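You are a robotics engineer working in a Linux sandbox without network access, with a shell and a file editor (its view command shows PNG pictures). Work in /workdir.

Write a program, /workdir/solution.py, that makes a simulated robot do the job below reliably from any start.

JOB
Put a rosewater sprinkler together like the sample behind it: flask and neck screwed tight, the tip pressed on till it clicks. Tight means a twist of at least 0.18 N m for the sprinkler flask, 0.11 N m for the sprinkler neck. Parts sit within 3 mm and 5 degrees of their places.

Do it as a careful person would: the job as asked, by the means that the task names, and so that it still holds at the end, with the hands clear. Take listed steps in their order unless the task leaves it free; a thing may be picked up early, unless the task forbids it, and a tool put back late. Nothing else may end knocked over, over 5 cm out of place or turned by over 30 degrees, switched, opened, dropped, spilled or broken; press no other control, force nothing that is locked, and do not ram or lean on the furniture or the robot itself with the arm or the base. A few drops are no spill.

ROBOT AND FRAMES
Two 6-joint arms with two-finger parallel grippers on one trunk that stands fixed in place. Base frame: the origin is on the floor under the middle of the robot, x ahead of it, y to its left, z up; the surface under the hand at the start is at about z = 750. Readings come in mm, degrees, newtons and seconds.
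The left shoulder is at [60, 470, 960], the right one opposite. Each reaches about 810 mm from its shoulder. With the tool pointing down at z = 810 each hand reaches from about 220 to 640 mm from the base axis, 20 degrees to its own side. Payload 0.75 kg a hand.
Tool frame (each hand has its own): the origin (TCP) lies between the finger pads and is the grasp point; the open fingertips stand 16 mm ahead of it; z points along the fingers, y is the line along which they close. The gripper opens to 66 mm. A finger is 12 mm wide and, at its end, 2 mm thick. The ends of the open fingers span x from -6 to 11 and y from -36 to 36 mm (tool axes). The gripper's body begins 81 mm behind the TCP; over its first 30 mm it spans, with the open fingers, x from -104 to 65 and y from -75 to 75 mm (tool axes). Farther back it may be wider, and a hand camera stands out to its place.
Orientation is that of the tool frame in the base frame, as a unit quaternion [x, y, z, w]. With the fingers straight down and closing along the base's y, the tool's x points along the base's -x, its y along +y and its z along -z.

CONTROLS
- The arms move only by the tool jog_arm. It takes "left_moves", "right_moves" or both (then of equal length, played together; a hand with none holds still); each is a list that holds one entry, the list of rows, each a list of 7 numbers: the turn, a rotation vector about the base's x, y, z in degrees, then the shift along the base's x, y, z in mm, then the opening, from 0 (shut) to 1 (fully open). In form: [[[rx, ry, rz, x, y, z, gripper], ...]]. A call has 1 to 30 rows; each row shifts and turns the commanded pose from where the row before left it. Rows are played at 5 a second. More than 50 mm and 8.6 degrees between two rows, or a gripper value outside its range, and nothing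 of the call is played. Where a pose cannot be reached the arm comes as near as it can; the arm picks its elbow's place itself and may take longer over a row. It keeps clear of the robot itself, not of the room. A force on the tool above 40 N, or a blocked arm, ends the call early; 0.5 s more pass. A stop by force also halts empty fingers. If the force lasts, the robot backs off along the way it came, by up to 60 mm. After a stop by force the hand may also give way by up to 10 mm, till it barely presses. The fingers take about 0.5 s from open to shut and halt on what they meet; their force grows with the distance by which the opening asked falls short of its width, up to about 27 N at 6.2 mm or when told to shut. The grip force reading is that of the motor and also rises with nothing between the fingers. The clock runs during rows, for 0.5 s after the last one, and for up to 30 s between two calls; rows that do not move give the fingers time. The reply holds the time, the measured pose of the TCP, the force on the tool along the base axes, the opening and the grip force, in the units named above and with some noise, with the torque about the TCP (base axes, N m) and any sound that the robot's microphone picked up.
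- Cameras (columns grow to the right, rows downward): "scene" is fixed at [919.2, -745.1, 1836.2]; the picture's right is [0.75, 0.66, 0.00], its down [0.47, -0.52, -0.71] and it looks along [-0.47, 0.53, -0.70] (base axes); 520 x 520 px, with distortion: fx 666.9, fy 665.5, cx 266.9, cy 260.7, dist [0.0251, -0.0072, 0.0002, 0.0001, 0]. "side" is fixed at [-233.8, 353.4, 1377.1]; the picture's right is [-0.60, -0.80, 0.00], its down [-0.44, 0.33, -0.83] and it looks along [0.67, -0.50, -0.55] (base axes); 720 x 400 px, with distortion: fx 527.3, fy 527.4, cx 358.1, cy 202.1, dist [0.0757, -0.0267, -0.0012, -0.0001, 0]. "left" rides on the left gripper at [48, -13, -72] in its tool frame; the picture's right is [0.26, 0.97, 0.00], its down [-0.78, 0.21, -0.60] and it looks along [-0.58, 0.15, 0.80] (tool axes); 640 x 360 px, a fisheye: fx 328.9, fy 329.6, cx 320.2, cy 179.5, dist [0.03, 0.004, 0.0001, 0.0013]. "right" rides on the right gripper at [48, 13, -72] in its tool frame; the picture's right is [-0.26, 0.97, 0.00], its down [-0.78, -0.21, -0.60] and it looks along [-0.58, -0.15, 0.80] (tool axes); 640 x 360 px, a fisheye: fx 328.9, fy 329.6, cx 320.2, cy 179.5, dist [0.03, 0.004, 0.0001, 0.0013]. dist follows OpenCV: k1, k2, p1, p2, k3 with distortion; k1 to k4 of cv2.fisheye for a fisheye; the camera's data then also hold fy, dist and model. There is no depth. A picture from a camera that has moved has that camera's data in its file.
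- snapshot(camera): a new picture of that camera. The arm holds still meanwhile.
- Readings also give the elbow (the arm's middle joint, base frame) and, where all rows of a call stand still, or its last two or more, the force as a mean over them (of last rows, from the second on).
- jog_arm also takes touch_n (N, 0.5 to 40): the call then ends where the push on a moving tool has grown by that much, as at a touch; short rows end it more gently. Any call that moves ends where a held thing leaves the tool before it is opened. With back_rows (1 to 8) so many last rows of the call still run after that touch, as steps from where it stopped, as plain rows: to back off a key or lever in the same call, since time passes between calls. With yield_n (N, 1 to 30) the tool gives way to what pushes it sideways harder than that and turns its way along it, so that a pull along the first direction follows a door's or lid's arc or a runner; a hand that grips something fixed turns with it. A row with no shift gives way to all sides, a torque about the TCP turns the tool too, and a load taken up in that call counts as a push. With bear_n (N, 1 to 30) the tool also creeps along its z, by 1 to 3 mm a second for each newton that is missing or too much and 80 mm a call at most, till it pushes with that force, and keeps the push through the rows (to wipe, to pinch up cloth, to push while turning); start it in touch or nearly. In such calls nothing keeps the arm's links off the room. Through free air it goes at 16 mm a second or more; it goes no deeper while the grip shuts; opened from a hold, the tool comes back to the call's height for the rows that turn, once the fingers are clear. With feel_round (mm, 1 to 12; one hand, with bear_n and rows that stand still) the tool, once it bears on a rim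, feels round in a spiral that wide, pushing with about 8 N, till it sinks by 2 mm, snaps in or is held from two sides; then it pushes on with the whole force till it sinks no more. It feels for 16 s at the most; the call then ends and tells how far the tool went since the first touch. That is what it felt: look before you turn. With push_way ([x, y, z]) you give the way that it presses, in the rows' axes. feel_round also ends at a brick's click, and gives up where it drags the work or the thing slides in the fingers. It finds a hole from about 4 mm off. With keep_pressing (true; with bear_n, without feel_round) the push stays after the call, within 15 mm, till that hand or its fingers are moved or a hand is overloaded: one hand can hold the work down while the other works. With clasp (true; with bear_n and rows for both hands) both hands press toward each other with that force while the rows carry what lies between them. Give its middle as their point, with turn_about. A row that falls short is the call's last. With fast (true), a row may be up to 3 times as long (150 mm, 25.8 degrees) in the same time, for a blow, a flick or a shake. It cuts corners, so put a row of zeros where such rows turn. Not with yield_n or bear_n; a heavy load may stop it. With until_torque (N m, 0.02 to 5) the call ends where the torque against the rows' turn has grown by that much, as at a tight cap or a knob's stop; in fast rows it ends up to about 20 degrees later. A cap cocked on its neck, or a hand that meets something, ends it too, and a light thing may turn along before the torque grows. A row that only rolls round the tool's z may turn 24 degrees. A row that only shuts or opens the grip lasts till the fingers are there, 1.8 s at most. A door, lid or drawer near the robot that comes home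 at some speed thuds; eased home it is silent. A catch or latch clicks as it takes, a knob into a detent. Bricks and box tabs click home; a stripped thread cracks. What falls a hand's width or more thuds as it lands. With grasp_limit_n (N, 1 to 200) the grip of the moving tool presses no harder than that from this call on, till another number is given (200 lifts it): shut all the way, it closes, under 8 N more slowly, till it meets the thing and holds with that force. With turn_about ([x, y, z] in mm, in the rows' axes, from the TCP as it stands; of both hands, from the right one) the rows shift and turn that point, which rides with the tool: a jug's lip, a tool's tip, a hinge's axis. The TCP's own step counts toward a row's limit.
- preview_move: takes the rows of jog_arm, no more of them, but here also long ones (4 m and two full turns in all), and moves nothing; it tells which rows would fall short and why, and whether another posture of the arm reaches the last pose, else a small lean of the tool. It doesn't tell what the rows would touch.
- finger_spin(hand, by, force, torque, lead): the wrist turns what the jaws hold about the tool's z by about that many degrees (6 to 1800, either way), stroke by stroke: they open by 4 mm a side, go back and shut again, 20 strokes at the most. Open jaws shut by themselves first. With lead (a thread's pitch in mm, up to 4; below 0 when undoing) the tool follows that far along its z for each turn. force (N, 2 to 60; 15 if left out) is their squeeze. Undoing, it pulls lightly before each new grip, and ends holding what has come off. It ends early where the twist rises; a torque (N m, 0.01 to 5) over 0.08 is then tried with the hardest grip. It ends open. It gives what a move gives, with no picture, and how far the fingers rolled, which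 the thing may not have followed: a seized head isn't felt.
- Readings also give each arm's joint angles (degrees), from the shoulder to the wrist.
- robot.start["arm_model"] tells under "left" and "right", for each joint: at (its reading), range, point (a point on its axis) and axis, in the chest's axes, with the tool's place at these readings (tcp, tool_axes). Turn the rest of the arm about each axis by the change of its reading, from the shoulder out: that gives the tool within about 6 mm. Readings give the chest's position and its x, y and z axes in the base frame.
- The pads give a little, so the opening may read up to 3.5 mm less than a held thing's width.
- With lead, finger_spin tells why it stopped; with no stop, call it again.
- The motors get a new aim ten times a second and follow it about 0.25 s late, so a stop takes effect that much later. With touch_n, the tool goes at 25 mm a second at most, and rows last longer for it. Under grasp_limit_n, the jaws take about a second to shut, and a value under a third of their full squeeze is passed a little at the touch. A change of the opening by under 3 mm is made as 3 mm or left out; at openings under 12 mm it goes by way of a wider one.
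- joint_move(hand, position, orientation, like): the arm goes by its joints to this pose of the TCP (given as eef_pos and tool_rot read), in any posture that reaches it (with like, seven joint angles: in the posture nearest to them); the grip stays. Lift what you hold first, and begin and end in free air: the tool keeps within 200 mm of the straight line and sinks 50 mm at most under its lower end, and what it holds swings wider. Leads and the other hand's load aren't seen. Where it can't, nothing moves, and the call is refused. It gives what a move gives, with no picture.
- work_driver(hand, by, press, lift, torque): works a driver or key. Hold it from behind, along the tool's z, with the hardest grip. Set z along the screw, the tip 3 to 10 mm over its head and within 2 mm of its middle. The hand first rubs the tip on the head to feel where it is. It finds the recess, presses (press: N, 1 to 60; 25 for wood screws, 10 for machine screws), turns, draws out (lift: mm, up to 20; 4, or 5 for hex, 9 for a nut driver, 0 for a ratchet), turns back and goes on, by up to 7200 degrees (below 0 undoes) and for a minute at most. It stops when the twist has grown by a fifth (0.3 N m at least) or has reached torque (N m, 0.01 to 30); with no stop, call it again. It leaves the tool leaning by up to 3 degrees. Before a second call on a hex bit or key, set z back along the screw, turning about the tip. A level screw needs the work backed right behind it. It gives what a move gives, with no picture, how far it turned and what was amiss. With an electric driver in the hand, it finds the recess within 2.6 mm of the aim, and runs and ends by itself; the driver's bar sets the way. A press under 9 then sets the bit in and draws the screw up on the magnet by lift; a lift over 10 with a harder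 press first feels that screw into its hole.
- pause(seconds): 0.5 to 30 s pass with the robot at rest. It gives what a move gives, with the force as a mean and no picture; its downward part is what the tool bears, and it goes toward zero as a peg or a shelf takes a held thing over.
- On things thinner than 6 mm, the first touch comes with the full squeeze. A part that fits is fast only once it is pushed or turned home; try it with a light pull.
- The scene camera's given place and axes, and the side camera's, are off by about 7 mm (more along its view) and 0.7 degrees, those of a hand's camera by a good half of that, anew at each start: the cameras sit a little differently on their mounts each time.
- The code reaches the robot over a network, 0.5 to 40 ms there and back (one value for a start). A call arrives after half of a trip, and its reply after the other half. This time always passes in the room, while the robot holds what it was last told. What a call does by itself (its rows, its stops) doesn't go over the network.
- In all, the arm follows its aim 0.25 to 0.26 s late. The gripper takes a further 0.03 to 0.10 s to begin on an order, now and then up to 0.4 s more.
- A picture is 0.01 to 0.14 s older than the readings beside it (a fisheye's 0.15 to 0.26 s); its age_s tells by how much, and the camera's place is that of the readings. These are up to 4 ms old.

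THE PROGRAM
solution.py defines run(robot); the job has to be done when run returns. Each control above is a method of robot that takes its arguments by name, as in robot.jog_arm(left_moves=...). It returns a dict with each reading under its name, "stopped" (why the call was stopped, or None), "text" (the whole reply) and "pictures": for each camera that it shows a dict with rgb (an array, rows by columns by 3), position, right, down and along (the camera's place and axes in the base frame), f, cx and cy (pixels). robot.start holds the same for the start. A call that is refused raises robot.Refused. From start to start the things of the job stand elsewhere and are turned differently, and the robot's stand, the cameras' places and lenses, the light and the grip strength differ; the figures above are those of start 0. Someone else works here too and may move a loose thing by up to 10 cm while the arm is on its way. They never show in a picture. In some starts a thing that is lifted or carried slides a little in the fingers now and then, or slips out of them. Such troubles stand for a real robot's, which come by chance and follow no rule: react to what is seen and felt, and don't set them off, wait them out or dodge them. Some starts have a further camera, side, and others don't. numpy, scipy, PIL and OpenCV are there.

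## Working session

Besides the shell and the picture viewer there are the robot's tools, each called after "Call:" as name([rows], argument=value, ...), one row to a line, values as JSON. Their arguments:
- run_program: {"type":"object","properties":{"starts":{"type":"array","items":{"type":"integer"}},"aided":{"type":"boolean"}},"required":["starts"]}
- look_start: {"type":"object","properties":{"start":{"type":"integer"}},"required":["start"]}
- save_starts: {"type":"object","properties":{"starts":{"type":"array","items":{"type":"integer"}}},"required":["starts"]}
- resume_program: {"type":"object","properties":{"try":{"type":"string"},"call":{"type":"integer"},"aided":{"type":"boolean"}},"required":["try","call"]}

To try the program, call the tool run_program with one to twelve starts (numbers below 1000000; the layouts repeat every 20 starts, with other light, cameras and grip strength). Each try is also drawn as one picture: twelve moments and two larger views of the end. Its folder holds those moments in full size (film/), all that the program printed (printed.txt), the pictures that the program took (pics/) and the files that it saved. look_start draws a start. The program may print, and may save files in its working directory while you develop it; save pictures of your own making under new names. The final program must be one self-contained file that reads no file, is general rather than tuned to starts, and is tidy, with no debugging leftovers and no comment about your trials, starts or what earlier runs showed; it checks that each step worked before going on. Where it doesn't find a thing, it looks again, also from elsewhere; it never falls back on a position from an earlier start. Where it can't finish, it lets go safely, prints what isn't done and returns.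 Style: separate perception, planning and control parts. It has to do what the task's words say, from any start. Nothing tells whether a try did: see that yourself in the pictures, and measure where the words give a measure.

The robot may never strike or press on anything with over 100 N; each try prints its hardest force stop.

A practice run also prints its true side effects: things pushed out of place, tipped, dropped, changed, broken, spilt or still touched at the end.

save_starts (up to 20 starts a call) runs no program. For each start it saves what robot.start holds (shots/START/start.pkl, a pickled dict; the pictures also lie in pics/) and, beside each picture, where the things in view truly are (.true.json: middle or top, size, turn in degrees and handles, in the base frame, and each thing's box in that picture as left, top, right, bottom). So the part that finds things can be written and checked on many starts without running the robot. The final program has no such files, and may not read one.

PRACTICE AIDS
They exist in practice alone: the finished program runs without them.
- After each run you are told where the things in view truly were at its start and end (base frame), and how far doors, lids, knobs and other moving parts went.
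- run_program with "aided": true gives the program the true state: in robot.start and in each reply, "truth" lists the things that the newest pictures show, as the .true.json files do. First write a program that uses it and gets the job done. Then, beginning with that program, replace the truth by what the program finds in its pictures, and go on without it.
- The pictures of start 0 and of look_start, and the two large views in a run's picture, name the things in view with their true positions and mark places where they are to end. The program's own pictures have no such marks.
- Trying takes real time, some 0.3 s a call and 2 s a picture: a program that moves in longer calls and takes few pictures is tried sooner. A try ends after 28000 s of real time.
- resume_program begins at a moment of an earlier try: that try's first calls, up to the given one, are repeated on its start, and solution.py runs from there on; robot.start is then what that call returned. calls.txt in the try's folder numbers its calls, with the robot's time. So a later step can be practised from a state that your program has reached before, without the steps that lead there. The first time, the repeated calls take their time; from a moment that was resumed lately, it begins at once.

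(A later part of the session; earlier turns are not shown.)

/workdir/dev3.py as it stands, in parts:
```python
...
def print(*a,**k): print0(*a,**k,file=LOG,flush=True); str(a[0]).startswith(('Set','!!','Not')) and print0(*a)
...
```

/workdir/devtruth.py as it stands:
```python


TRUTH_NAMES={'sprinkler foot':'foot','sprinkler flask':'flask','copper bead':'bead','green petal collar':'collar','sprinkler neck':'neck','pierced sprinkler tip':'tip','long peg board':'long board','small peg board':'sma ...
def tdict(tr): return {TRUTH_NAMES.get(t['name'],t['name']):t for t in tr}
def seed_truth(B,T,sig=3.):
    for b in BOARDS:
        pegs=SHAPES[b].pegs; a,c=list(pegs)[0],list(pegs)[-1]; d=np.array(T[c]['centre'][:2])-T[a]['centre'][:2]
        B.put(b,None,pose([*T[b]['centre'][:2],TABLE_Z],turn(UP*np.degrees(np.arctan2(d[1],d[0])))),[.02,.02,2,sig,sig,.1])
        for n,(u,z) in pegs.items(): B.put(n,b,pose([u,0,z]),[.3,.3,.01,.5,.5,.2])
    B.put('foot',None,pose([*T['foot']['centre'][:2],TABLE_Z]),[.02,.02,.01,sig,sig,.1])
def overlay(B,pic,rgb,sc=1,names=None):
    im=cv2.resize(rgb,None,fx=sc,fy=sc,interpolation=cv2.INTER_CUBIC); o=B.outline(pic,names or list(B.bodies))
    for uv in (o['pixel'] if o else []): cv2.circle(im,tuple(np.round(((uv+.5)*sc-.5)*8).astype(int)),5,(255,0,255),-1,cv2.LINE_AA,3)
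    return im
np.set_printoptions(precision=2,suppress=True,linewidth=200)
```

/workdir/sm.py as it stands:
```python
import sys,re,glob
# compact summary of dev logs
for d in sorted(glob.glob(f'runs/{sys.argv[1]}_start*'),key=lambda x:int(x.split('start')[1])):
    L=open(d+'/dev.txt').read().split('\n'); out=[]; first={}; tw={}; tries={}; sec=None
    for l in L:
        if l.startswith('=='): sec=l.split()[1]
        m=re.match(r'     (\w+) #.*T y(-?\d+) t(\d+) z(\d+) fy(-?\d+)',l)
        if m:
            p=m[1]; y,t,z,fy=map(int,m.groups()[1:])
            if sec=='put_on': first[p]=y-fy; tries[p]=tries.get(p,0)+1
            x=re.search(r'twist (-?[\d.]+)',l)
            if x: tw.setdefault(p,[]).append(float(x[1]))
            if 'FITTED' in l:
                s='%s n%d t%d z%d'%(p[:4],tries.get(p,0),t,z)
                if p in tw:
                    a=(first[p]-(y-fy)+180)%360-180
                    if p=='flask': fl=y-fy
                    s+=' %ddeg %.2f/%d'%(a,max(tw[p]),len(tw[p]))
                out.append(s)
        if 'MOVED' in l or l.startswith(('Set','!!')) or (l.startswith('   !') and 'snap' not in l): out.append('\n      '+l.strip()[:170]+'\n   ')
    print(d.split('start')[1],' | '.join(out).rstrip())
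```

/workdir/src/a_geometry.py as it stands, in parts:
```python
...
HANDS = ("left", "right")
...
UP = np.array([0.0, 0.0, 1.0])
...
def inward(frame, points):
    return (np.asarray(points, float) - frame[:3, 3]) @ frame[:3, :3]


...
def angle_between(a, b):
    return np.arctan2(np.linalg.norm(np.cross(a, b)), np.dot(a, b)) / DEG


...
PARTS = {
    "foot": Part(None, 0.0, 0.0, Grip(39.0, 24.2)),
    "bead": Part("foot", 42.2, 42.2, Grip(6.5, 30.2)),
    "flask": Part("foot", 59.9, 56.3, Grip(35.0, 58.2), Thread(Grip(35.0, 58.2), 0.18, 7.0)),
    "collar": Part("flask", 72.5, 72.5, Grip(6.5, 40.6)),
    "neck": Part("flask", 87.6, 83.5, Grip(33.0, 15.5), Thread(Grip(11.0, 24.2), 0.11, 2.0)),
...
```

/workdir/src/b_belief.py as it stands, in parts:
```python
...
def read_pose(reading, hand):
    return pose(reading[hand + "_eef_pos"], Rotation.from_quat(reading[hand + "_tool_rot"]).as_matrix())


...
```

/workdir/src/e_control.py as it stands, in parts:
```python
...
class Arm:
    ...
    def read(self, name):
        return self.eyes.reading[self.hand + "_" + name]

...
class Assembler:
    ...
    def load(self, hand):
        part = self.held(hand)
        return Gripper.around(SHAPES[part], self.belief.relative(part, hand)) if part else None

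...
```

```bash
cd /workdir && python sm.py 034
```

```text
0 bead n9 t0 z792 | flas n8 t0 z806 18deg 0.29/9 | coll n8 t0 z878 | neck n7 t0 z889 19deg 0.17/19 | tip n7 t2 z978 | 
      !! left: [] 548s
2 
      MOVED #36 foot [459.0, 79.0, 783.0] [361.0, 91.0, 783.0] -2.0 0 hand [-1.  6. 58.]
    | 
      Setback: the foot has been moved.
    | 
      !#90 stopped in row 5 (left hand): the held thing left the tool; the commanded pose is now the measured one
    | 
      Setback: the left arm was stopped: stopped in row 5 (left hand): the held thing left the tool; the commanded pose is now the measured one.
    | bead n14 t0 z792 | flas n13 t0 z806 22deg 0.27/14 | coll n7 t0 z878 | neck n8 t0 z889 18deg 0.17/21 | 
      MOVED #656 tip [361.0, 94.0, 998.0] [361.0, 94.0, 993.0] 0.0 2 hand [-1.  7.  9.]
    | tip n13 t2 z979 | 
      !! left: [] 729s
5 bead n8 t0 z792 | 
      Setback: the flask is not where it was.
    | 
      Setback: the collar is not found.
    | 
      Setback: the collar is not found.
    | 
      !#178 heard: thud | stopped in row 18 (left hand): the held thing left the tool; the commanded pose is now the measured one
    | 
      Setback: the left arm was stopped: stopped in row 18 (left hand): the held thing left the tool; the commanded pose is now the measured one.
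    | 
      !! left: ['flask', 'collar', 'neck', 'tip'] 296s
7 bead n9 t0 z792 | flas n7 t0 z806 19deg 0.31/10 | coll n7 t0 z878 | neck n5 t0 z889 18deg 0.18/13 | tip n7 t0 z979 | 
      !! left: [] 534s
8 bead n9 t0 z792 | flas n6 t0 z806 26deg 0.27/18 | coll n8 t0 z878 | neck n5 t0 z889 18deg 0.18/13 | tip n7 t1 z979 | 
      !! left: [] 525s
9 
      Setback: the bead is not where it was.
    | 
      MOVED #128 foot [311.0, 70.0, 783.0] [307.0, 65.0, 783.0] -2.0 0 hand [ 5.  4. 64.]
    | 
      Setback: the bead is not where it was.
    | 
      Setback: the bead is not where it was.
    | 
      !#194 heard: thud, thud | stopped in row 20 (left hand): the held thing left the tool; the commanded pose is now the measured one
    | 
      Setback: the left arm was stopped: stopped in row 20 (left hand): the held thing left the tool; the commanded pose is now the measured one.
    | 
      !! left: ['bead', 'flask', 'collar', 'neck', 'tip'] 379s
11 bead n8 t0 z792 | flas n6 t0 z806 18deg 0.28/10 | coll n8 t0 z878 | neck n5 t0 z889 20deg 0.18/15 | 
      MOVED #488 tip [365.0, 83.0, 999.0] [364.0, 82.0, 993.0] 0.0 1 hand [-4.  2.  6.]
    | tip n7 t1 z979 | 
      !! left: [] 521s
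12 
      !#52 stopped in row 14 (left hand): the held thing left the tool; the commanded pose is now the measured one
    | 
      Setback: the left arm was stopped: stopped in row 14 (left hand): the held thing left the tool; the commanded pose is now the measured one.
    | 
      !#119 stopped in row 13 (left hand): the held thing left the tool; the commanded pose is now the measured one
    | 
      Setback: the left arm was stopped: stopped in row 13 (left hand): the held thing left the tool; the commanded pose is now the measured one.
    | 
      MOVED #217 bead [447.0, 109.0, 799.0] [448.0, 109.0, 804.0] 0.0 3 hand [-6. -1. 18.]
    | 
      MOVED #218 bead [448.0, 109.0, 804.0] [448.0, 109.0, 799.0] 0.0 0 hand [-7. -1. 13.]
    | bead n16 t0 z792 | flas n8 t0 z806 18deg 0.29/8 | coll n7 t0 z878 | 
      Setback: the neck is not where it was.
    | 
      Setback: the neck is not where it was.
    | 
      !! left: ['neck', 'tip'] 602s
```

```bash
cd /workdir && grep -v "^$" runs/034_start5/dev.txt | tail -n +28 | cut -c1-210
```

```text
     bead #71 rel [-1.22  0.05 99.1 ] tilt 0.9 z 865.0 roll 1.3 lag 0.1 F [3.9, 5.9, -2.6] Tz -0.03 gap 28.8 T y-140 t2 z848 fy60
  look 22 #73 r smal:0.40 coll:0.17 flas:0.29 foot:0.32 long:0.48 bead:0.57 tip:0.26  hold [ 1.66  0.01 15.89] [-9.1   0.09]
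  look 23 #74 l smal:0.41 flas:0.21 samp:0.21 foot:0.40 long:0.32 neck:0.24 fing:0.58 
     bead #74 rel [-1.24 -1.06 78.8 ] tilt 0.2 z 844.8 roll 1.6 lag -0.0 F [-4.0, -4.7, 0.2] Tz 0.03 gap 28.8 T y-140 t3 z828 fy60
  look 24 #76 r smal:0.39 coll:0.20 flas:0.27 foot:0.32 long:0.48 bead:0.56 tip:0.27  hold [ 1.65  0.01 15.91] [-9.02  0.08]
  look 25 #77 l smal:0.43 flas:0.20 samp:0.22 foot:0.43 long:0.32 neck:0.27 fing:0.58 
     bead #77 rel [ 0.08  0.05 74.19] tilt 0.3 z 840.2 roll 1.6 lag -0.3 F [1.1, 1.0, 2.0] Tz 0.05 gap 28.8 T y-140 t3 z823 fy60
     bead #82 rel [-0.09 -0.13 62.42] tilt 0.2 z 828.4 roll 1.5 lag -0.4 F [-1.5, -1.5, 2.5] Tz -0.02 gap 28.8 T y-140 t3 z811 fy60
     bead #83 rel [ 0.14  0.79 42.78] tilt 0.1 z 808.8 roll 1.7 lag -0.4 F [-0.4, -1.1, 6.7] Tz 0.03 gap 28.8 T y-140 t3 z792 fy60
     bead #84 rel [ 0.29  0.83 42.62] tilt 0.1 z 808.6 roll 1.1 lag 0.1 F [0.6, 1.0, 7.9] Tz -0.01 gap 28.8 T y-140 t3 z792 fy60
  look 26 #85 r smal:0.39 coll:0.16 foot:0.40 long:0.50 bead:0.47 tip:0.25  hold [ 1.7   0.   15.84] [-8.82 -0.17]
  look 27 #86 l smal:0.40 flas:0.19 samp:0.20 foot:0.42 long:0.27 neck:0.26 fing:0.57 
     bead #86 rel [-0.13  0.93 42.29] tilt 0.4 z 808.3 roll 1.1 lag 0.0 F [0.6, 1.0, 7.9] Tz -0.01 gap 28.8 T y-140 t3 z792 fy60
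  look 28 #91 r smal:0.40 coll:0.17 flas:0.32 samp:0.18 foot:0.39 long:0.48 bead:0.59 tip:0.28 fing:0.69 
  look 29 #92 l smal:0.45 flas:0.19 samp:0.22 foot:0.40 long:0.32 neck:0.27 bead:0.49 fing:0.57 
     bead #92 rel [-0.37  0.32 42.61] tilt 0.2 z 863.2 roll 83.9 lag 0.1 F [0.4, 0.9, 1.1] Tz 0.05 gap 66.0 FITTED T y-140 t0 z792 fy60
== take flask #92
  look 30 #98 l smal:0.56 flas:0.33 fing:0.63 
  look 31 #100 l smal:0.55 coll:0.20 flas:0.32 fing:0.63 
  look 32 #102 l smal:0.56 coll:0.17 flas:0.30 fing:0.63 
  look 33 #106 l smal:0.52 coll:0.16 flas:0.29 fing:0.62  hold [ 7.03 -0.28 43.94] [-10.98   0.38]
  look 34 #109 l smal:0.50 coll:0.22 flas:0.10 fing:0.61  hold [ 7.75 -0.22 44.22] [-8.46 -0.44]
== put_on left flask #109
  look 35 #114 l smal:0.38 coll:0.13 flas:0.10 samp:0.27 foot:0.45 neck:0.45 bead:0.52 fing:0.66  hold [ 8.49 -0.07 45.18] [-7.39 -0.91]
  look 36 #115 r smal:0.31 flas:0.06 samp:0.19 foot:0.33 long:0.43 bead:0.44 tip:0.30 fing:0.61 
Setback: the flask is not where it was.
== withdraw #115
== survey #121
  look 37 #123 l flas:0.06 samp:0.30 foot:0.39 long:0.35 bead:0.47 fing:0.61  hold [ 8.55 -0.01 45.19] [-7.48 -0.97]
  look 38 #125 l smal:0.23 flas:0.05 samp:0.32 foot:0.34 bead:0.54 fing:0.65  hold [ 8.63 -0.01 45.19] [-7.58 -0.98]
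  look 39 #129 r samp:0.27 foot:0.33 long:0.38 neck:0.34 bead:0.46 tip:0.30 fing:0.65 
  look 40 #131 r smal:0.37 samp:0.26 foot:0.35 long:0.37 neck:0.37 bead:0.51 tip:0.28 fing:0.62 
  look 41 #135 r smal:0.36 coll:0.13 samp:0.26 foot:0.33 long:0.40 neck:0.40 tip:0.35 fing:0.67 
  look 42 #137 r smal:0.40 foot:0.26 long:0.43 neck:0.41 bead:0.50 tip:0.36 fing:0.64 
  look 43 #140 l flas:0.06 samp:0.37 foot:0.41 long:0.40 bead:0.60 fing:0.63  hold [ 8.62  0.01 45.13] [-7.54 -1.01]
  look 44 #143 l smal:0.33 flas:0.05 samp:0.20 long:0.49 neck:0.41 tip:0.38 fing:0.63  hold [ 8.63  0.02 45.13] [-7.55 -1.03]
Setback: the collar is not found.
== withdraw #143
== survey #147
  look 45 #149 l flas:0.06 samp:0.28 foot:0.41 long:0.34 bead:0.52 fing:0.60  hold [ 8.69 -0.02 44.97] [-7.76 -1.06]
  look 46 #151 l smal:0.45 flas:0.05 samp:0.32 foot:0.40 bead:0.53 fing:0.64  hold [ 8.71 -0.03 44.98] [-7.78 -1.06]
  look 47 #155 r samp:0.29 foot:0.35 long:0.39 neck:0.35 bead:0.44 tip:0.29 fing:0.67 
  look 48 #157 r smal:0.40 samp:0.24 foot:0.31 long:0.37 neck:0.35 bead:0.50 tip:0.26 fing:0.60 
  look 49 #161 r smal:0.43 samp:0.24 foot:0.30 long:0.40 neck:0.40 tip:0.27 fing:0.66 
  look 50 #163 r smal:0.49 foot:0.22 long:0.42 neck:0.39 bead:0.49 tip:0.38 fing:0.64 
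  look 51 #166 l flas:0.07 samp:0.34 foot:0.43 long:0.40 bead:0.58 fing:0.65  hold [ 8.73 -0.04 44.96] [-7.78 -1.07]
  look 52 #169 l smal:0.41 flas:0.05 samp:0.26 long:0.47 neck:0.47 tip:0.41 fing:0.64  hold [ 8.75 -0.03 44.94] [-7.8  -1.08]
Setback: the collar is not found.
== withdraw #169
== survey #173
  look 53 #175 l flas:0.06 samp:0.29 foot:0.45 long:0.35 bead:0.54 fing:0.59  hold [ 8.5  -0.37 44.93] [-7.95 -1.09]
  look 54 #177 l smal:0.45 flas:0.05 samp:0.33 foot:0.38 bead:0.55 fing:0.65  hold [ 8.5  -0.39 44.96] [-7.96 -1.07]
   !#178 heard: thud | stopped in row 18 (left hand): the held thing left the tool; the commanded pose is now the measured one
Setback: the left arm was stopped: stopped in row 18 (left hand): the held thing left the tool; the commanded pose is now the measured one.
!! left: ['flask', 'collar', 'neck', 'tip'] 296s
```

```bash
cd /workdir && grep -v "^$" runs/034_start9/dev.txt | tail -n +14 | cut -c1-210; cat ov.py
```

```text
  look 12 #39 l smal:0.45 coll:0.16 foot:0.34 long:0.38 tip:0.25 fing:0.52 
     foot #45 rel [406.8  139.72 750.13] tilt 0.1 z 798.6 roll 39.0 lag -0.2 F [2.7, -3.5, -3.2] Tz -0.04 gap 23.2 T y70 t0 z750 fy70
     foot #46 rel [316.36  72.04 751.46] tilt 0.3 z 799.9 roll -0.7 lag -0.6 F [5.4, -8.4, -9.6] Tz 0.06 gap 23.2 T y17 t1 z752 fy17
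  look 13 #52 l foot:0.33 long:0.36 neck:0.36 bead:0.52 tip:0.26 fing:0.52 
== take bead #52
  look 14 #55 l long:0.48 neck:0.33 bead:0.65 fing:0.52 
  look 15 #57 l long:0.49 neck:0.35 bead:0.65 fing:0.54 
  look 16 #59 l long:0.49 neck:0.35 bead:0.59 fing:0.55 
  look 17 #61 l long:0.47 neck:0.35 bead:0.56 tip:0.31 fing:0.53 
  look 18 #63 l long:0.45 neck:0.36 bead:0.55 tip:0.28 fing:0.51 
  look 19 #66 l long:0.44 neck:0.35 bead:0.58 tip:0.26  hold [ 2.07 -0.1  14.54] [-19.04   0.2 ]
  look 20 #69 l long:0.46 neck:0.33 bead:0.35 tip:0.36  hold [ 2.42 -0.03 14.44] [-19.12   0.6 ]
== put_on left bead #69
  look 21 #74 l foot:0.33 long:0.28 bead:0.08  hold [ 4.01 -0.82 15.1 ] [-18.03  -0.18]
Setback: the bead is not where it was.
== withdraw #74
== survey #79
  look 22 #81 l smal:0.30 coll:0.26 flas:0.34 foot:0.27 long:0.30 neck:0.36 bead:0.12 tip:0.27  hold [ 3.99 -0.9  15.19] [-17.9   -0.16]
  look 23 #83 l smal:0.30 coll:0.23 flas:0.36 foot:0.31 long:0.34 neck:0.37 bead:0.14 samp:0.23  hold [ 3.93 -0.87 15.28] [-17.77  -0.07]
  look 24 #87 r foot:0.37 long:0.39 neck:0.37 fing:0.59 
  look 25 #89 r smal:0.36 foot:0.34 long:0.39 neck:0.39 tip:0.32 fing:0.60 
  look 26 #93 r smal:0.39 coll:0.17 flas:0.27 foot:0.35 long:0.53 neck:0.40 tip:0.31 samp:0.23 fing:0.54 
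  look 27 #96 r foot:0.38 long:0.42 neck:0.38 tip:0.37 fing:0.61 
  look 28 #100 l smal:0.34 foot:0.35 long:0.33 bead:0.14 tip:0.29 samp:0.23  hold [ 3.89 -0.88 15.35] [-17.69  -0.12]
  look 29 #103 l smal:0.46 coll:0.34 flas:0.25 long:0.35 bead:0.10 samp:0.22  hold [ 3.84 -0.88 15.41] [-17.59  -0.07]
  look 30 #106 l smal:0.36 coll:0.18 flas:0.30 foot:0.28 long:0.34 bead:0.16  hold [ 3.79 -0.89 15.51] [-17.53   0.03]
== put_on left bead #106
  look 31 #111 l foot:0.36 long:0.30 bead:0.30 tip:0.31  hold [ 4.23 -1.16 15.26] [-17.46   0.37]
  look 32 #112 r smal:0.33 foot:0.39 long:0.43 neck:0.37 tip:0.26 samp:0.38 fing:0.59 
     bead #112 rel [-4.21  1.24 84.32] tilt 1.5 z 850.2 roll -1.5 lag -0.4 F [-1.0, 1.5, 0.0] Tz -0.05 gap 27.2 T y108 t24 z825 fy16
  look 33 #114 l foot:0.33 long:0.31 bead:0.30 tip:0.29  hold [ 4.16 -1.09 15.36] [-17.44   0.45]
  look 34 #115 r smal:0.35 foot:0.39 long:0.43 neck:0.36 tip:0.22 samp:0.33 fing:0.58 
     bead #115 rel [ 0.01 -2.77 80.3 ] tilt 0.3 z 846.3 roll -0.9 lag -0.1 F [0.1, -1.3, 1.4] Tz 0.05 gap 27.2 T y109 t24 z821 fy16
  look 35 #117 l foot:0.35 long:0.28 bead:0.31 tip:0.27  hold [ 4.09 -1.09 15.45] [-17.34   0.53]
  look 36 #118 r smal:0.37 foot:0.38 long:0.44 neck:0.37 tip:0.27 samp:0.41 fing:0.59 
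     bead #118 rel [ 1.14 -0.23 73.06] tilt 0.4 z 839.1 roll -0.6 lag -0.1 F [-0.2, -0.3, 2.2] Tz 0.05 gap 27.2 T y109 t23 z814 fy16
     bead #123 rel [ 1.45  0.03 65.04] tilt 0.2 z 831.1 roll -0.9 lag 0.2 F [-2.0, 2.2, 8.3] Tz -0.05 gap 19.5 T y126 t65 z798 fy18
     bead #124 rel [ 1.44 -0.53 65.17] tilt 0.4 z 831.2 roll -1.1 lag 0.6 F [-1.4, 1.5, 8.9] Tz -0.05 gap 19.5 T y125 t65 z798 fy18
     bead #125 rel [ 1.45 -0.52 65.16] tilt 0.4 z 831.2 roll -0.7 lag 0.2 F [-1.7, 4.0, 10.6] Tz -0.02 gap 19.5 T y125 t65 z798 fy18
  look 37 #126 l foot:0.30 long:0.29 bead:0.10 tip:0.21  hold [ 4.84 -1.96 16.16] [-17.36   0.19]
  look 38 #127 r smal:0.36 foot:0.40 long:0.44 neck:0.37 tip:0.29 samp:0.46 fing:0.60 
     bead #127 rel [ 1.19  1.65 64.44] tilt 0.6 z 831.4 roll -0.7 lag 0.2 F [-1.7, 4.0, 10.6] Tz -0.02 gap 19.5 T y125 t65 z798 fy18
   MOVED #128 foot [311.0, 70.0, 783.0] [307.0, 65.0, 783.0] -2.0 0 hand [ 5.  4. 64.]
  look 39 #129 l foot:0.32 long:0.26 bead:0.01 tip:0.21  hold [ 5.87 -2.66 16.61] [-16.65  -0.34]
Setback: the bead is not where it was.
== withdraw #129
== survey #136
  look 40 #138 l smal:0.28 coll:0.25 flas:0.35 foot:0.28 long:0.30 neck:0.34 bead:0.02 tip:0.31  hold [ 5.9  -2.71 16.63] [-16.56  -0.39]
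  look 41 #140 l smal:0.31 coll:0.21 flas:0.35 foot:0.32 long:0.33 neck:0.37 bead:0.02 samp:0.24  hold [ 5.93 -2.72 16.66] [-16.45  -0.28]
  look 42 #144 r foot:0.41 long:0.37 neck:0.37 fing:0.58 
  look 43 #146 r smal:0.35 foot:0.31 long:0.39 neck:0.39 tip:0.28 fing:0.60 
  look 44 #150 r smal:0.38 coll:0.09 flas:0.25 foot:0.35 long:0.51 neck:0.39 tip:0.34 samp:0.22 fing:0.51 
  look 45 #153 r foot:0.34 long:0.41 neck:0.38 tip:0.36 fing:0.61 
  look 46 #157 l smal:0.30 flas:0.36 foot:0.35 long:0.31 bead:0.02 tip:0.26 samp:0.23  hold [ 5.99 -2.74 16.67] [-16.35  -0.26]
  look 47 #160 l smal:0.47 coll:0.23 flas:0.25 bead:0.02 samp:0.23  hold [ 6.19 -2.84 16.61] [-16.33  -0.24]
  look 48 #163 l smal:0.36 coll:0.11 flas:0.31 foot:0.26 long:0.33 bead:0.02  hold [ 6.19 -2.83 16.62] [-16.27  -0.12]
== put_on left bead #163
  look 49 #168 l foot:0.28 long:0.28 bead:0.10  hold [ 6.82 -2.71 16.45] [-16.18  -0.07]
  look 50 #169 r foot:0.23 long:0.37 bead:0.08 tip:0.28 samp:0.27 fing:0.55 
Setback: the bead is not where it was.
== withdraw #169
== survey #174
  look 51 #176 l smal:0.30 coll:0.27 flas:0.33 foot:0.27 long:0.29 neck:0.34 bead:0.10 tip:0.35  hold [ 6.86 -2.67 16.56] [-16.15  -0.14]
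  look 52 #178 l smal:0.31 coll:0.23 flas:0.35 foot:0.30 long:0.35 neck:0.34 bead:0.11 samp:0.23  hold [ 6.92 -2.65 16.61] [-16.25  -0.02]
  look 53 #182 r foot:0.40 long:0.37 neck:0.38 fing:0.59 
  look 54 #184 r smal:0.38 foot:0.31 long:0.40 neck:0.38 tip:0.28 fing:0.59 
  look 55 #188 r smal:0.38 coll:0.13 flas:0.26 foot:0.35 long:0.53 neck:0.39 tip:0.30 samp:0.23 fing:0.51 
  look 56 #191 r foot:0.35 long:0.42 neck:0.37 tip:0.33 fing:0.62 
   !#194 heard: thud, thud | stopped in row 20 (left hand): the held thing left the tool; the commanded pose is now the measured one
Setback: the left arm was stopped: stopped in row 20 (left hand): the held thing left the tool; the commanded pose is now the measured one.
!! left: ['bead', 'flask', 'collar', 'neck', 'tip'] 379s
import sys; from tools import *
run=sys.argv[1]; ims=[cv2.imread('runs/%s/o%02d.jpg'%(run,int(i)))[...,::-1] for i in sys.argv[2:]]; save('a',grid(ims,2 if len(ims)<5 else 3))
```

```bash
cd /workdir && python ov.py 034_start9 19 20 21 31 32 36 && cp v/a.png v/b.png && python ov.py 034_start5 33 34 35 36 37 38
```

```text
(no output)
```

View /workdir/v/b.png

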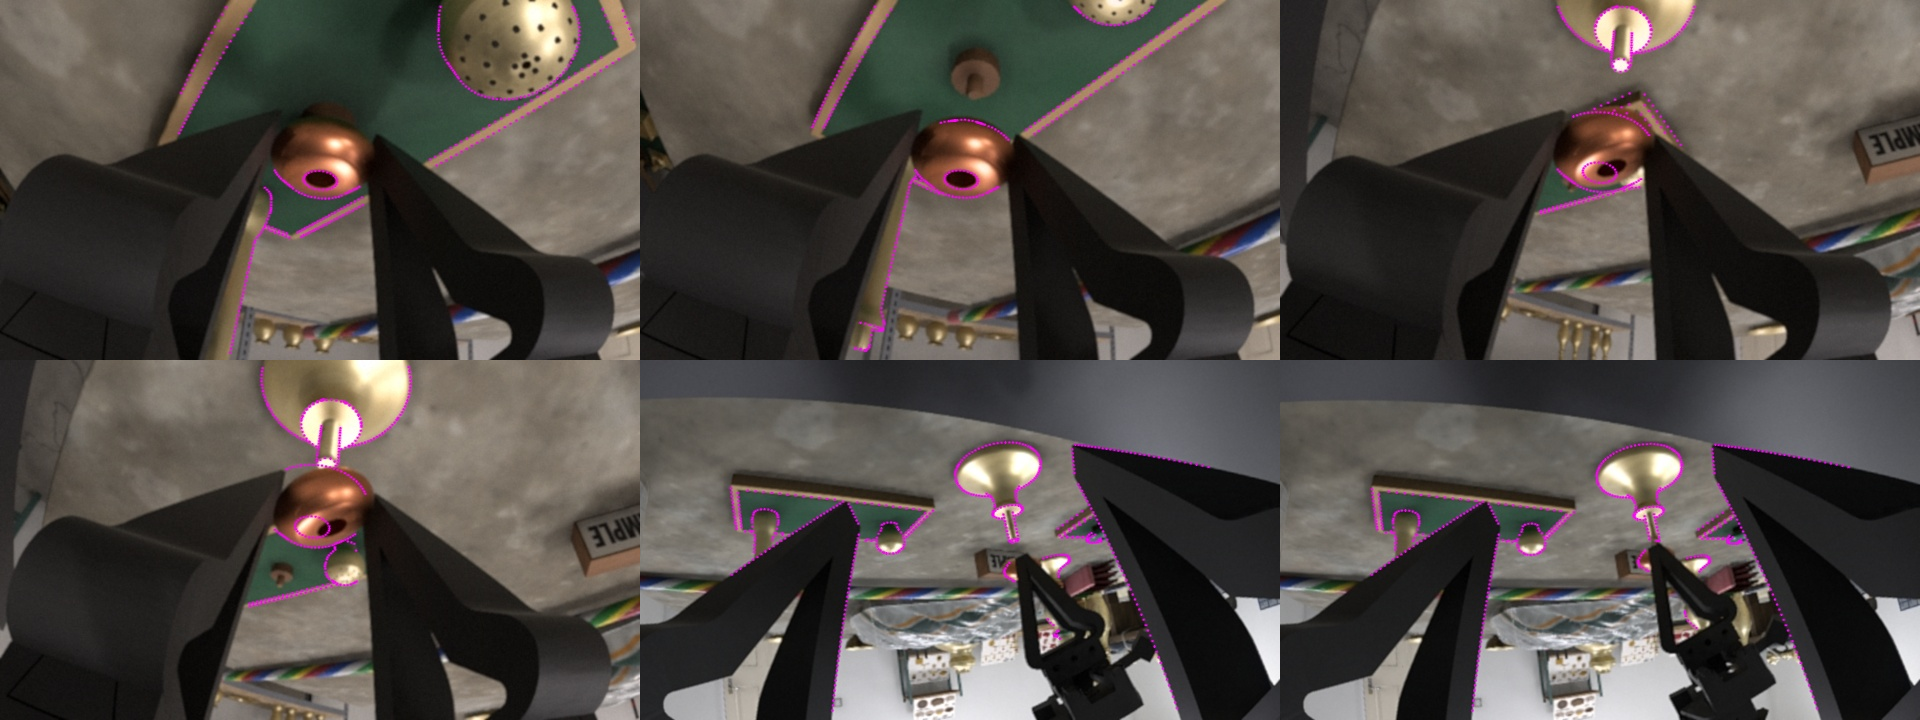

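View /workdir/v/a.png

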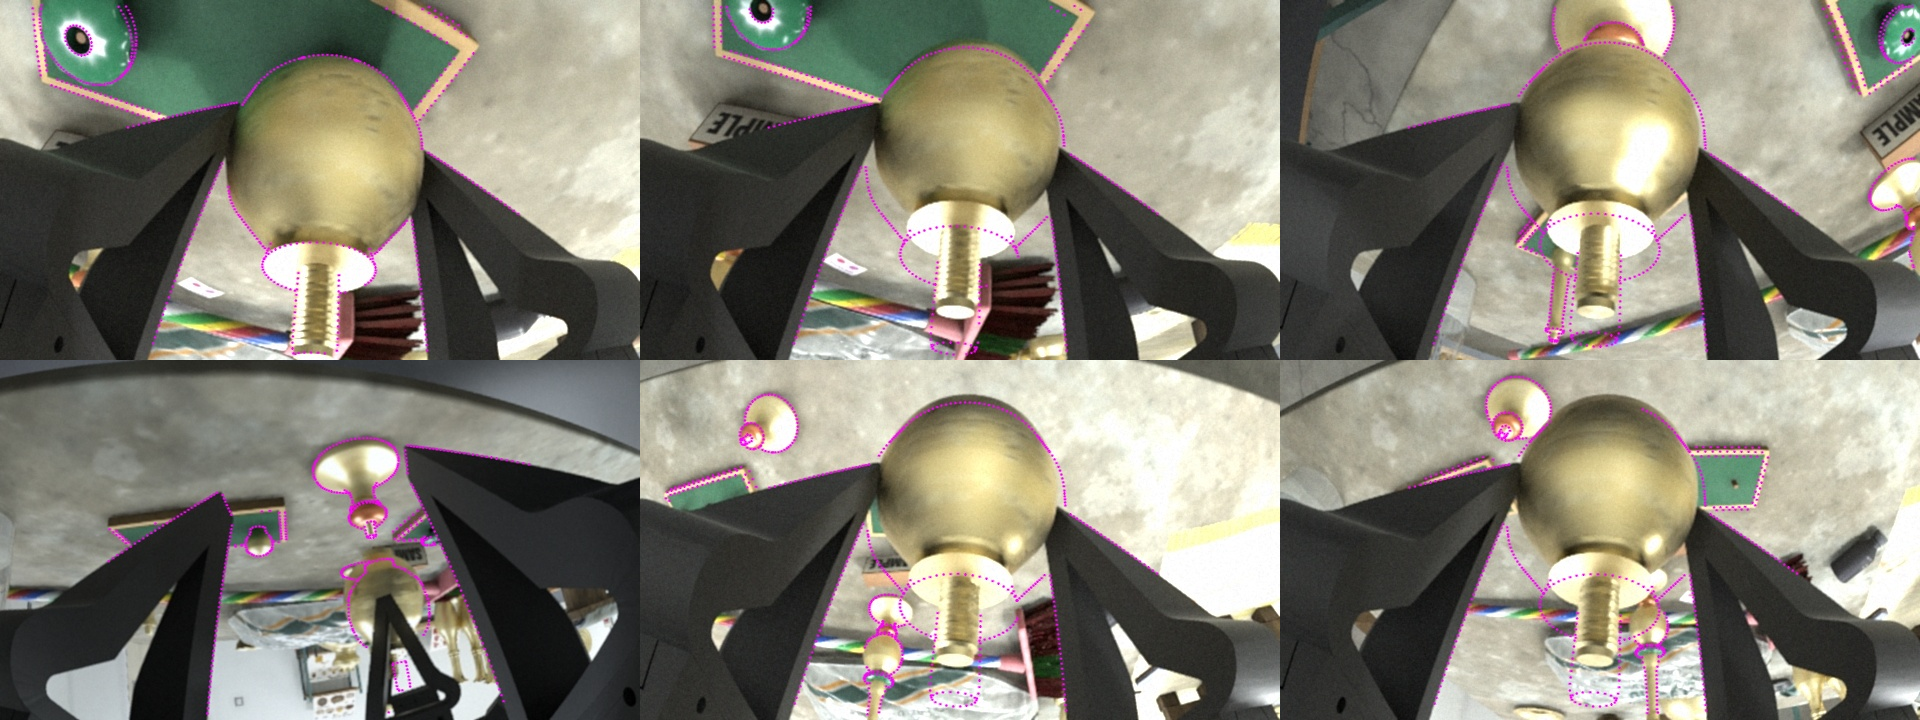

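```bash
cd /workdir && cat > t21.py <<'EOF'
import sys,pickle
for f in('src/a_geometry.py','src/b_belief.py','devtruth.py'): exec(open(f).read())
for d in sys.argv[1:]:
    L=pickle.load(open(f'runs/{d}/log.pkl','rb')); print(d); last={}; E=None
    for i,(n,k,r) in enumerate(L):
        if 'left_eef_pos' in r: E=r
        T=tdict(r.get('truth',[]))
        for h in HANDS:
            tool=read_pose(E,h)
            for p in PARTS:
                if p in T and p!='foot' and E[h+'_finger_force']>15 and E[h+'_finger_gap']>4:
                    c=inward(tool,T[p]['centre'])
                    if np.linalg.norm(c)<30:
                        o=last.get(p)
                        if o is None or np.linalg.norm(c-o[0])>2.2 or abs(T[p]['tilt']-o[1])>3 or abs(E[h+'_finger_gap']-o[2])>0.7:
                            print('  #%d t%.0f'%(i,E['clock']),h[0],p,c.round(1),'tilt',T[p]['tilt'],'tooltilt %.0f'%angle_between(tool[:3,2],-UP),'z',T[p]['centre'][2],'gap',E[h+'_finger_gap'],'f',E[h+'_finger_force']); last[p]=c,T[p]['tilt'],E[h+'_finger_gap']
        if r.get('stopped') and 'left the' in r['stopped']: print('  #%d t%.0f'%(i,E['clock']),'LOST',{p:(T[p]['centre'],T[p]['tilt']) for p in last if p in T and p==list(last)[-1]})
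EOF
python t21.py 034_start5 034_start9 034_start12 034_start2 | cut -c1-150 | head -120
```

```text
034_start5
  #62 t141 r bead [3.5 3.  8.4] tilt 1 tooltilt 10 z 777.0 gap 28.8 f 31.1
  #67 t151 r bead [-3.5  3.5 11.5] tilt 2 tooltilt 10 z 854.0 gap 28.8 f 30.8
  #105 t208 l flask [ 0.3 -0.2 -0.1] tilt 0 tooltilt 13 z 808.0 gap 56.1 f 30.9
  #107 t211 l flask [ 3.5 -1.1  9.2] tilt 1 tooltilt 12 z 815.0 gap 55.7 f 30.9
  #110 t219 l flask [-0.1 -4.3 10.9] tilt 4 tooltilt 7 z 873.0 gap 55.7 f 31.2
  #118 t243 l flask [-1.1 -9.6 12.5] tilt 9 tooltilt 3 z 1060.0 gap 55.4 f 29.9
  #122 t262 l flask [ 5.2 -9.  13.2] tilt 14 tooltilt 4 z 1029.0 gap 55.4 f 30.4
  #124 t266 l flask [ 5.5 -8.9 13.8] tilt 4 tooltilt 10 z 1011.0 gap 55.4 f 30.1
  #126 t273 l flask [  0.5 -10.8  12.4] tilt 12 tooltilt 3 z 1075.0 gap 55.4 f 30.1
  #139 t318 l flask [ 7.6 -5.1 13.2] tilt 1 tooltilt 15 z 928.0 gap 55.4 f 30.5
  #141 t324 l flask [-2.2 -5.4 13.8] tilt 15 tooltilt 4 z 931.0 gap 55.4 f 30.8
  #146 t342 l flask [  0.  -10.8  13. ] tilt 13 tooltilt 2 z 1075.0 gap 55.4 f 30.8
  #148 t348 l flask [ 4.7 -8.5 13.8] tilt 15 tooltilt 4 z 1028.0 gap 55.4 f 30.1
  #150 t352 l flask [ 5.8 -8.5 14.1] tilt 5 tooltilt 10 z 1008.0 gap 55.4 f 30.2
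  #152 t359 l flask [  0.3 -10.4  12.9] tilt 13 tooltilt 3 z 1074.0 gap 55.4 f 29.9
  #165 t403 l flask [ 7.4 -5.6 13.9] tilt 2 tooltilt 15 z 926.0 gap 55.4 f 30.2
  #167 t410 l flask [-2.3 -4.6 13.2] tilt 16 tooltilt 4 z 931.0 gap 55.4 f 29.2
  #172 t427 l flask [  0.4 -10.7  12.2] tilt 14 tooltilt 3 z 1074.0 gap 55.4 f 30.0
  #174 t433 l flask [ 5.1 -8.7 13.6] tilt 17 tooltilt 4 z 1028.0 gap 55.4 f 30.1
  #176 t437 l flask [ 5.6 -8.4 14.2] tilt 6 tooltilt 11 z 1009.0 gap 55.4 f 30.1
  #178 t442 LOST {'flask': ([466.0, 429.0, 777.0], 107)}
034_start9
  #65 t155 l bead [-2.7  1.   4.8] tilt 0 tooltilt 18 z 777.0 gap 29.2 f 32.9
  #70 t166 l bead [ 0.8 -0.4  8. ] tilt 20 tooltilt 19 z 854.0 gap 27.5 f 33.0
  #79 t200 l bead [ 2.3 -4.5 10.3] tilt 29 tooltilt 2 z 1074.0 gap 27.2 f 33.1
  #80 t205 l bead [ 4.8 -2.3  9.9] tilt 29 tooltilt 3 z 1029.0 gap 27.2 f 32.7
  #82 t209 l bead [ 4.1 -2.1  9.7] tilt 25 tooltilt 10 z 1012.0 gap 27.2 f 33.1
  #84 t216 l bead [ 2.5 -5.5 10.1] tilt 28 tooltilt 3 z 1076.0 gap 27.2 f 32.7
  #99 t264 l bead [ 6.8 -2.2 10.2] tilt 23 tooltilt 16 z 934.0 gap 27.2 f 33.0
  #101 t271 l bead [ 0.4 -3.1 10.9] tilt 29 tooltilt 4 z 930.0 gap 27.2 f 33.1
  #104 t279 l bead [ 1.4 -0.1  9.9] tilt 24 tooltilt 25 z 878.0 gap 27.2 f 33.3
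  #123 t312 l bead [ 3.8  0.7 12.6] tilt 65 tooltilt 17 z 816.0 gap 19.5 f 33.3
  #128 t318 l bead [ 6.  -1.2 16.9] tilt 91 tooltilt 17 z 829.0 gap 13.8 f 32.1
  #134 t329 l bead [ 6.8 -5.3 18.6] tilt 91 tooltilt 2 z 1066.0 gap 13.8 f 33.1
  #137 t344 l bead [ 9.8 -3.3 17.7] tilt 90 tooltilt 3 z 1022.0 gap 13.8 f 33.0
  #141 t355 l bead [ 6.8 -5.5 18.1] tilt 91 tooltilt 3 z 1069.0 gap 13.8 f 32.0
  #156 t403 l bead [12.3 -2.3 18.2] tilt 90 tooltilt 16 z 924.0 gap 13.8 f 32.7
  #158 t410 l bead [ 4.9 -3.5 18.8] tilt 90 tooltilt 4 z 923.0 gap 13.8 f 33.1
  #161 t418 l bead [ 6.1 -0.9 17.5] tilt 91 tooltilt 25 z 869.0 gap 13.8 f 32.9
  #174 t464 l bead [ 7.5 -6.1 17.7] tilt 91 tooltilt 2 z 1069.0 gap 13.8 f 33.4
  #175 t469 l bead [ 9.6 -3.4 17.9] tilt 90 tooltilt 3 z 1023.0 gap 13.8 f 33.0
  #179 t480 l bead [ 7.2 -5.4 18.2] tilt 90 tooltilt 3 z 1070.0 gap 13.8 f 32.8
  #194 t526 LOST {'bead': ([283.0, 439.0, 770.0], 7)}
034_start12
  #47 t122 l bead [-0.8  0.8  6.5] tilt 2 tooltilt 28 z 777.0 gap 29.5 f 32.7
  #52 t130 LOST {'bead': ([408.0, -29.0, 769.0], 0)}
  #114 t304 l bead [ 2.4  0.6 13.1] tilt 0 tooltilt 19 z 769.0 gap 29.3 f 33.1
  #114 t304 l tip [24.4 -4.  -1.6] tilt 0 tooltilt 19 z 776.0 gap 29.3 f 33.1
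  #119 t312 LOST {'tip': ([384.0, -17.0, 776.0], 0)}
  #178 t467 r bead [ 2.1 -2.2 10.3] tilt 0 tooltilt 32 z 757.0 gap 29.3 f 33.2
  #183 t478 r bead [ 2.6 -2.8 12.5] tilt 9 tooltilt 24 z 827.0 gap 29.3 f 32.5
  #184 t482 r bead [ 3.3 -2.9 14.4] tilt 3 tooltilt 31 z 848.0 gap 29.3 f 33.2
  #235 t555 l flask [-1.   0.  -2.1] tilt 0 tooltilt 1 z 808.0 gap 56.9 f 33.1
  #375 t766 l collar [ 0.9  0.9 10.2] tilt 1 tooltilt 12 z 776.0 gap 38.4 f 32.9
  #381 t782 l collar [ 1.5  0.  12.4] tilt 2 tooltilt 13 z 928.0 gap 38.4 f 32.7
  #416 t828 l neck [-10.3   1.8  -6.5] tilt 0 tooltilt 36 z 812.0 gap 14.4 f 32.9
  #418 t830 l neck [-5.8  2.   0.2] tilt 0 tooltilt 35 z 816.0 gap 13.7 f 33.2
  #428 t856 l neck [-3.5  0.4  1.2] tilt 34 tooltilt 2 z 1084.0 gap 13.7 f 32.6
  #432 t871 l neck [-4.1  2.1  0.6] tilt 26 tooltilt 10 z 1022.0 gap 13.7 f 32.9
  #434 t878 l neck [-3.6  0.1  1.9] tilt 34 tooltilt 2 z 1086.0 gap 13.7 f 33.1
  #452 t933 l neck [-1.8  1.5  3.3] tilt 21 tooltilt 15 z 940.0 gap 13.4 f 32.1
  #455 t941 l neck [-1.9 -0.1  3.4] tilt 36 tooltilt 2 z 937.0 gap 13.4 f 33.3
  #458 t948 l neck [-2.9  1.8  3.9] tilt 3 tooltilt 38 z 972.0 gap 13.4 f 33.7
034_start2
  #85 t232 l bead [-0.6 -8.1 12.6] tilt 0 tooltilt 27 z 777.0 gap 29.7 f 25.1
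  #90 t238 LOST {'bead': ([368.0, -118.0, 777.0], 0)}
  #152 t413 l bead [  2.  -11.1  11. ] tilt 9 tooltilt 26 z 850.0 gap 29.0 f 25.3
  #161 t429 l bead [  3.1 -11.7  10.6] tilt 5 tooltilt 26 z 831.0 gap 29.0 f 25.3
  #176 t442 l bead [ 3.5 -9.4 11.9] tilt 5 tooltilt 26 z 829.0 gap 29.0 f 24.8
  #203 t482 l flask [-2.  -1.3  0.5] tilt 0 tooltilt 3 z 808.0 gap 56.3 f 24.7
  #208 t492 l flask [-3.4 -2.5  2.1] tilt 1 tooltilt 4 z 888.0 gap 56.3 f 25.1
  #246 t535 l flask [1.6 3.4 2.5] tilt 0 tooltilt 3 z 855.0 gap 56.3 f 24.8
  #265 t566 l flask [4.8 2.1 0.8] tilt 0 tooltilt 4 z 855.0 gap 56.1 f 25.0
  #267 t572 l flask [1.9 4.  0.4] tilt 0 tooltilt 4 z 854.0 gap 56.1 f 25.3
  #278 t586 l flask [3.8 1.6 2.5] tilt 0 tooltilt 4 z 854.0 gap 56.5 f 25.2
  #280 t592 l flask [1.1 4.1 2.2] tilt 0 tooltilt 4 z 853.0 gap 56.5 f 25.4
  #294 t608 l flask [4.4 1.7 1.9] tilt 0 tooltilt 4 z 853.0 gap 57.0 f 24.7
  #296 t612 l flask [-0.9  4.3  1.4] tilt 0 tooltilt 4 z 852.0 gap 57.0 f 25.2
  #310 t628 l flask [5.6 2.4 0.5] tilt 0 tooltilt 4 z 852.0 gap 56.5 f 25.1
  #315 t634 l flask [6.3 0.1 0.3] tilt 0 tooltilt 4 z 852.0 gap 56.5 f 24.8
  #336 t651 l flask [ 5.5 -2.   0.1] tilt 0 tooltilt 4 z 852.0 gap 56.5 f 25.0
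  #382 t709 l collar [ 3.8 -1.1 11.5] tilt 1 tooltilt 4 z 776.0 gap 38.5 f 24.4
  #387 t720 l collar [-3.3 -2.2 14.3] tilt 2 tooltilt 4 z 929.0 gap 38.5 f 25.1
  #424 t777 r neck [-2.5 -3.8 -3.7] tilt 0 tooltilt 30 z 813.0 gap 14.5 f 24.8
  #429 t788 r neck [-7.4  4.5 -4.5] tilt 11 tooltilt 19 z 955.0 gap 13.9 f 25.1
  #430 t790 r neck [-10.3   2.8  -4.7] tilt 0 tooltilt 27 z 981.0 gap 13.9 f 24.4
  #470 t855 l neck [  4.8   3.6 -25.5] tilt 0 tooltilt 4 z 943.0 gap 22.4 f 24.7
  #472 t860 l neck [  0.6   5.3 -26. ] tilt 0 tooltilt 4 z 942.0 gap 22.4 f 24.6
  #486 t877 l neck [  3.7   2.7 -25.7] tilt 0 tooltilt 4 z 942.0 gap 22.4 f 24.4
  #488 t882 l neck [  0.3   5.2 -25.2] tilt 0 tooltilt 4 z 940.0 gap 22.4 f 24.7
  #499 t895 l neck [  4.8   2.6 -24.3] tilt 0 tooltilt 4 z 940.0 gap 22.4 f 25.2
  #501 t900 l neck [  1.2   4.7 -24.9] tilt 0 tooltilt 4 z 939.0 gap 22.4 f 25.1
  #513 t915 l neck [  4.6   3.6 -25.5] tilt 0 tooltilt 4 z 939.0 gap 22.9 f 25.8
  #515 t919 l collar [-0.6 -2.8 28.9] tilt 0 tooltilt 3 z 884.0 gap 22.9 f 25.0
  #515 t919 l neck [  1.4  -4.9 -26.1] tilt 0 tooltilt 3 z 939.0 gap 22.9 f 25.0
  #520 t924 l neck [ -1.5  -5.3 -26.2] tilt 0 tooltilt 3 z 939.0 gap 22.9 f 25.2
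  #522 t926 l collar [-2.4 -1.1 28.8] tilt 0 tooltilt 3 z 884.0 gap 22.9 f 25.0
  #523 t928 l neck [ -3.5  -3.4 -26.3] tilt 0 tooltilt 3 z 939.0 gap 22.9 f 25.1
  #539 t941 l collar [-4.3  0.1 29.2] tilt 0 tooltilt 3 z 883.0 gap 22.9 f 25.2
  #544 t945 l neck [ -5.4  -1.2 -25.8] tilt 0 tooltilt 3 z 938.0 gap 22.4 f 25.6
  #615 t1034 l tip [-3.3 -4.1 15.8] tilt 0 tooltilt 11 z 777.0 gap 26.4 f 24.5
  #628 t1057 l tip [-3.9 -2.1 14.4] tilt 1 tooltilt 10 z 1011.0 gap 26.4 f 25.6
```

```bash
cd /workdir && grep -n -i "pad" *.py src_v1/*.py | grep -v "^solution" | cut -c1-200 | head -30; for r in 012 016 020 023 025; do echo $r; grep -n "^PAD\|PAD *=" runs/${r}_start*/solution.py | cut -c1-200; done; cat e10.py | head -40
```

```text
src_v1/a_geometry.py:358:# A grip is the height of the pads' middle over a part's bottom, and the part's width there.
src_v1/b_belief.py:135:            self.mean, self.covariance = np.pad(self.mean, (0, 6)), np.pad(self.covariance, (0, 6))
src_v1/d_planning.py:5:PAD = np.array([0.0, 0.0, 9.5])
src_v1/d_planning.py:15:    return pose(outward(frame, grip.height * UP) - axes @ PAD, axes)
012
016
020
023
runs/023_start0/solution.py:708:PAD = np.array([0.0, 0.0, 7.0])
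runs/023_start4/solution.py:708:PAD = np.array([0.0, 0.0, 7.0])
025
708:PAD = np.array([0.0, 0.0, 7.0])
def run(robot):
    s=Rig(robot); B=s.B; h='right'; ch=B.chains[h]; out=[]; rng=np.random.default_rng(1)
    s.sync(h)
    for (d,z,tl) in((520,960,0),(420,850,0)):
        p=np.r_[ch.shoulder[:2]+d*np.array([.55,.835]),z+60]; s.go(h,pose(p,tool_axes(s.heading(h,p),tl)),tail=3); p[2]=z
        if z<900: p[2]=900
        s.go(h,pose(p,tool_axes(s.heading(h,p),tl)),tail=3)
        c0=ch.solve(s.cmd[h],s.q[h]); amp=np.array([.6,1.8,1.2,.6,.7,.6]); x=np.zeros(6); dr=np.ones(6); rec=[]
        for i in range(90):
            x=x+dr*amp*rng.uniform(.03,.3,6); dr=np.where(np.abs(x)>amp,-np.sign(x),dr)
            G=ch.forward(c0+x); n=(1,3)[i//45]; s.play(h,s.rows(h,G,np.linalg.norm(G[:3,3]-s.cmd[h][:3,3])/n+1e-3),1); rec.append((c0+x,s.q[h],s.last[h+'_force']))
        out.append(rec)
    pickle.dump(out,open('rec.pkl','wb'))
```

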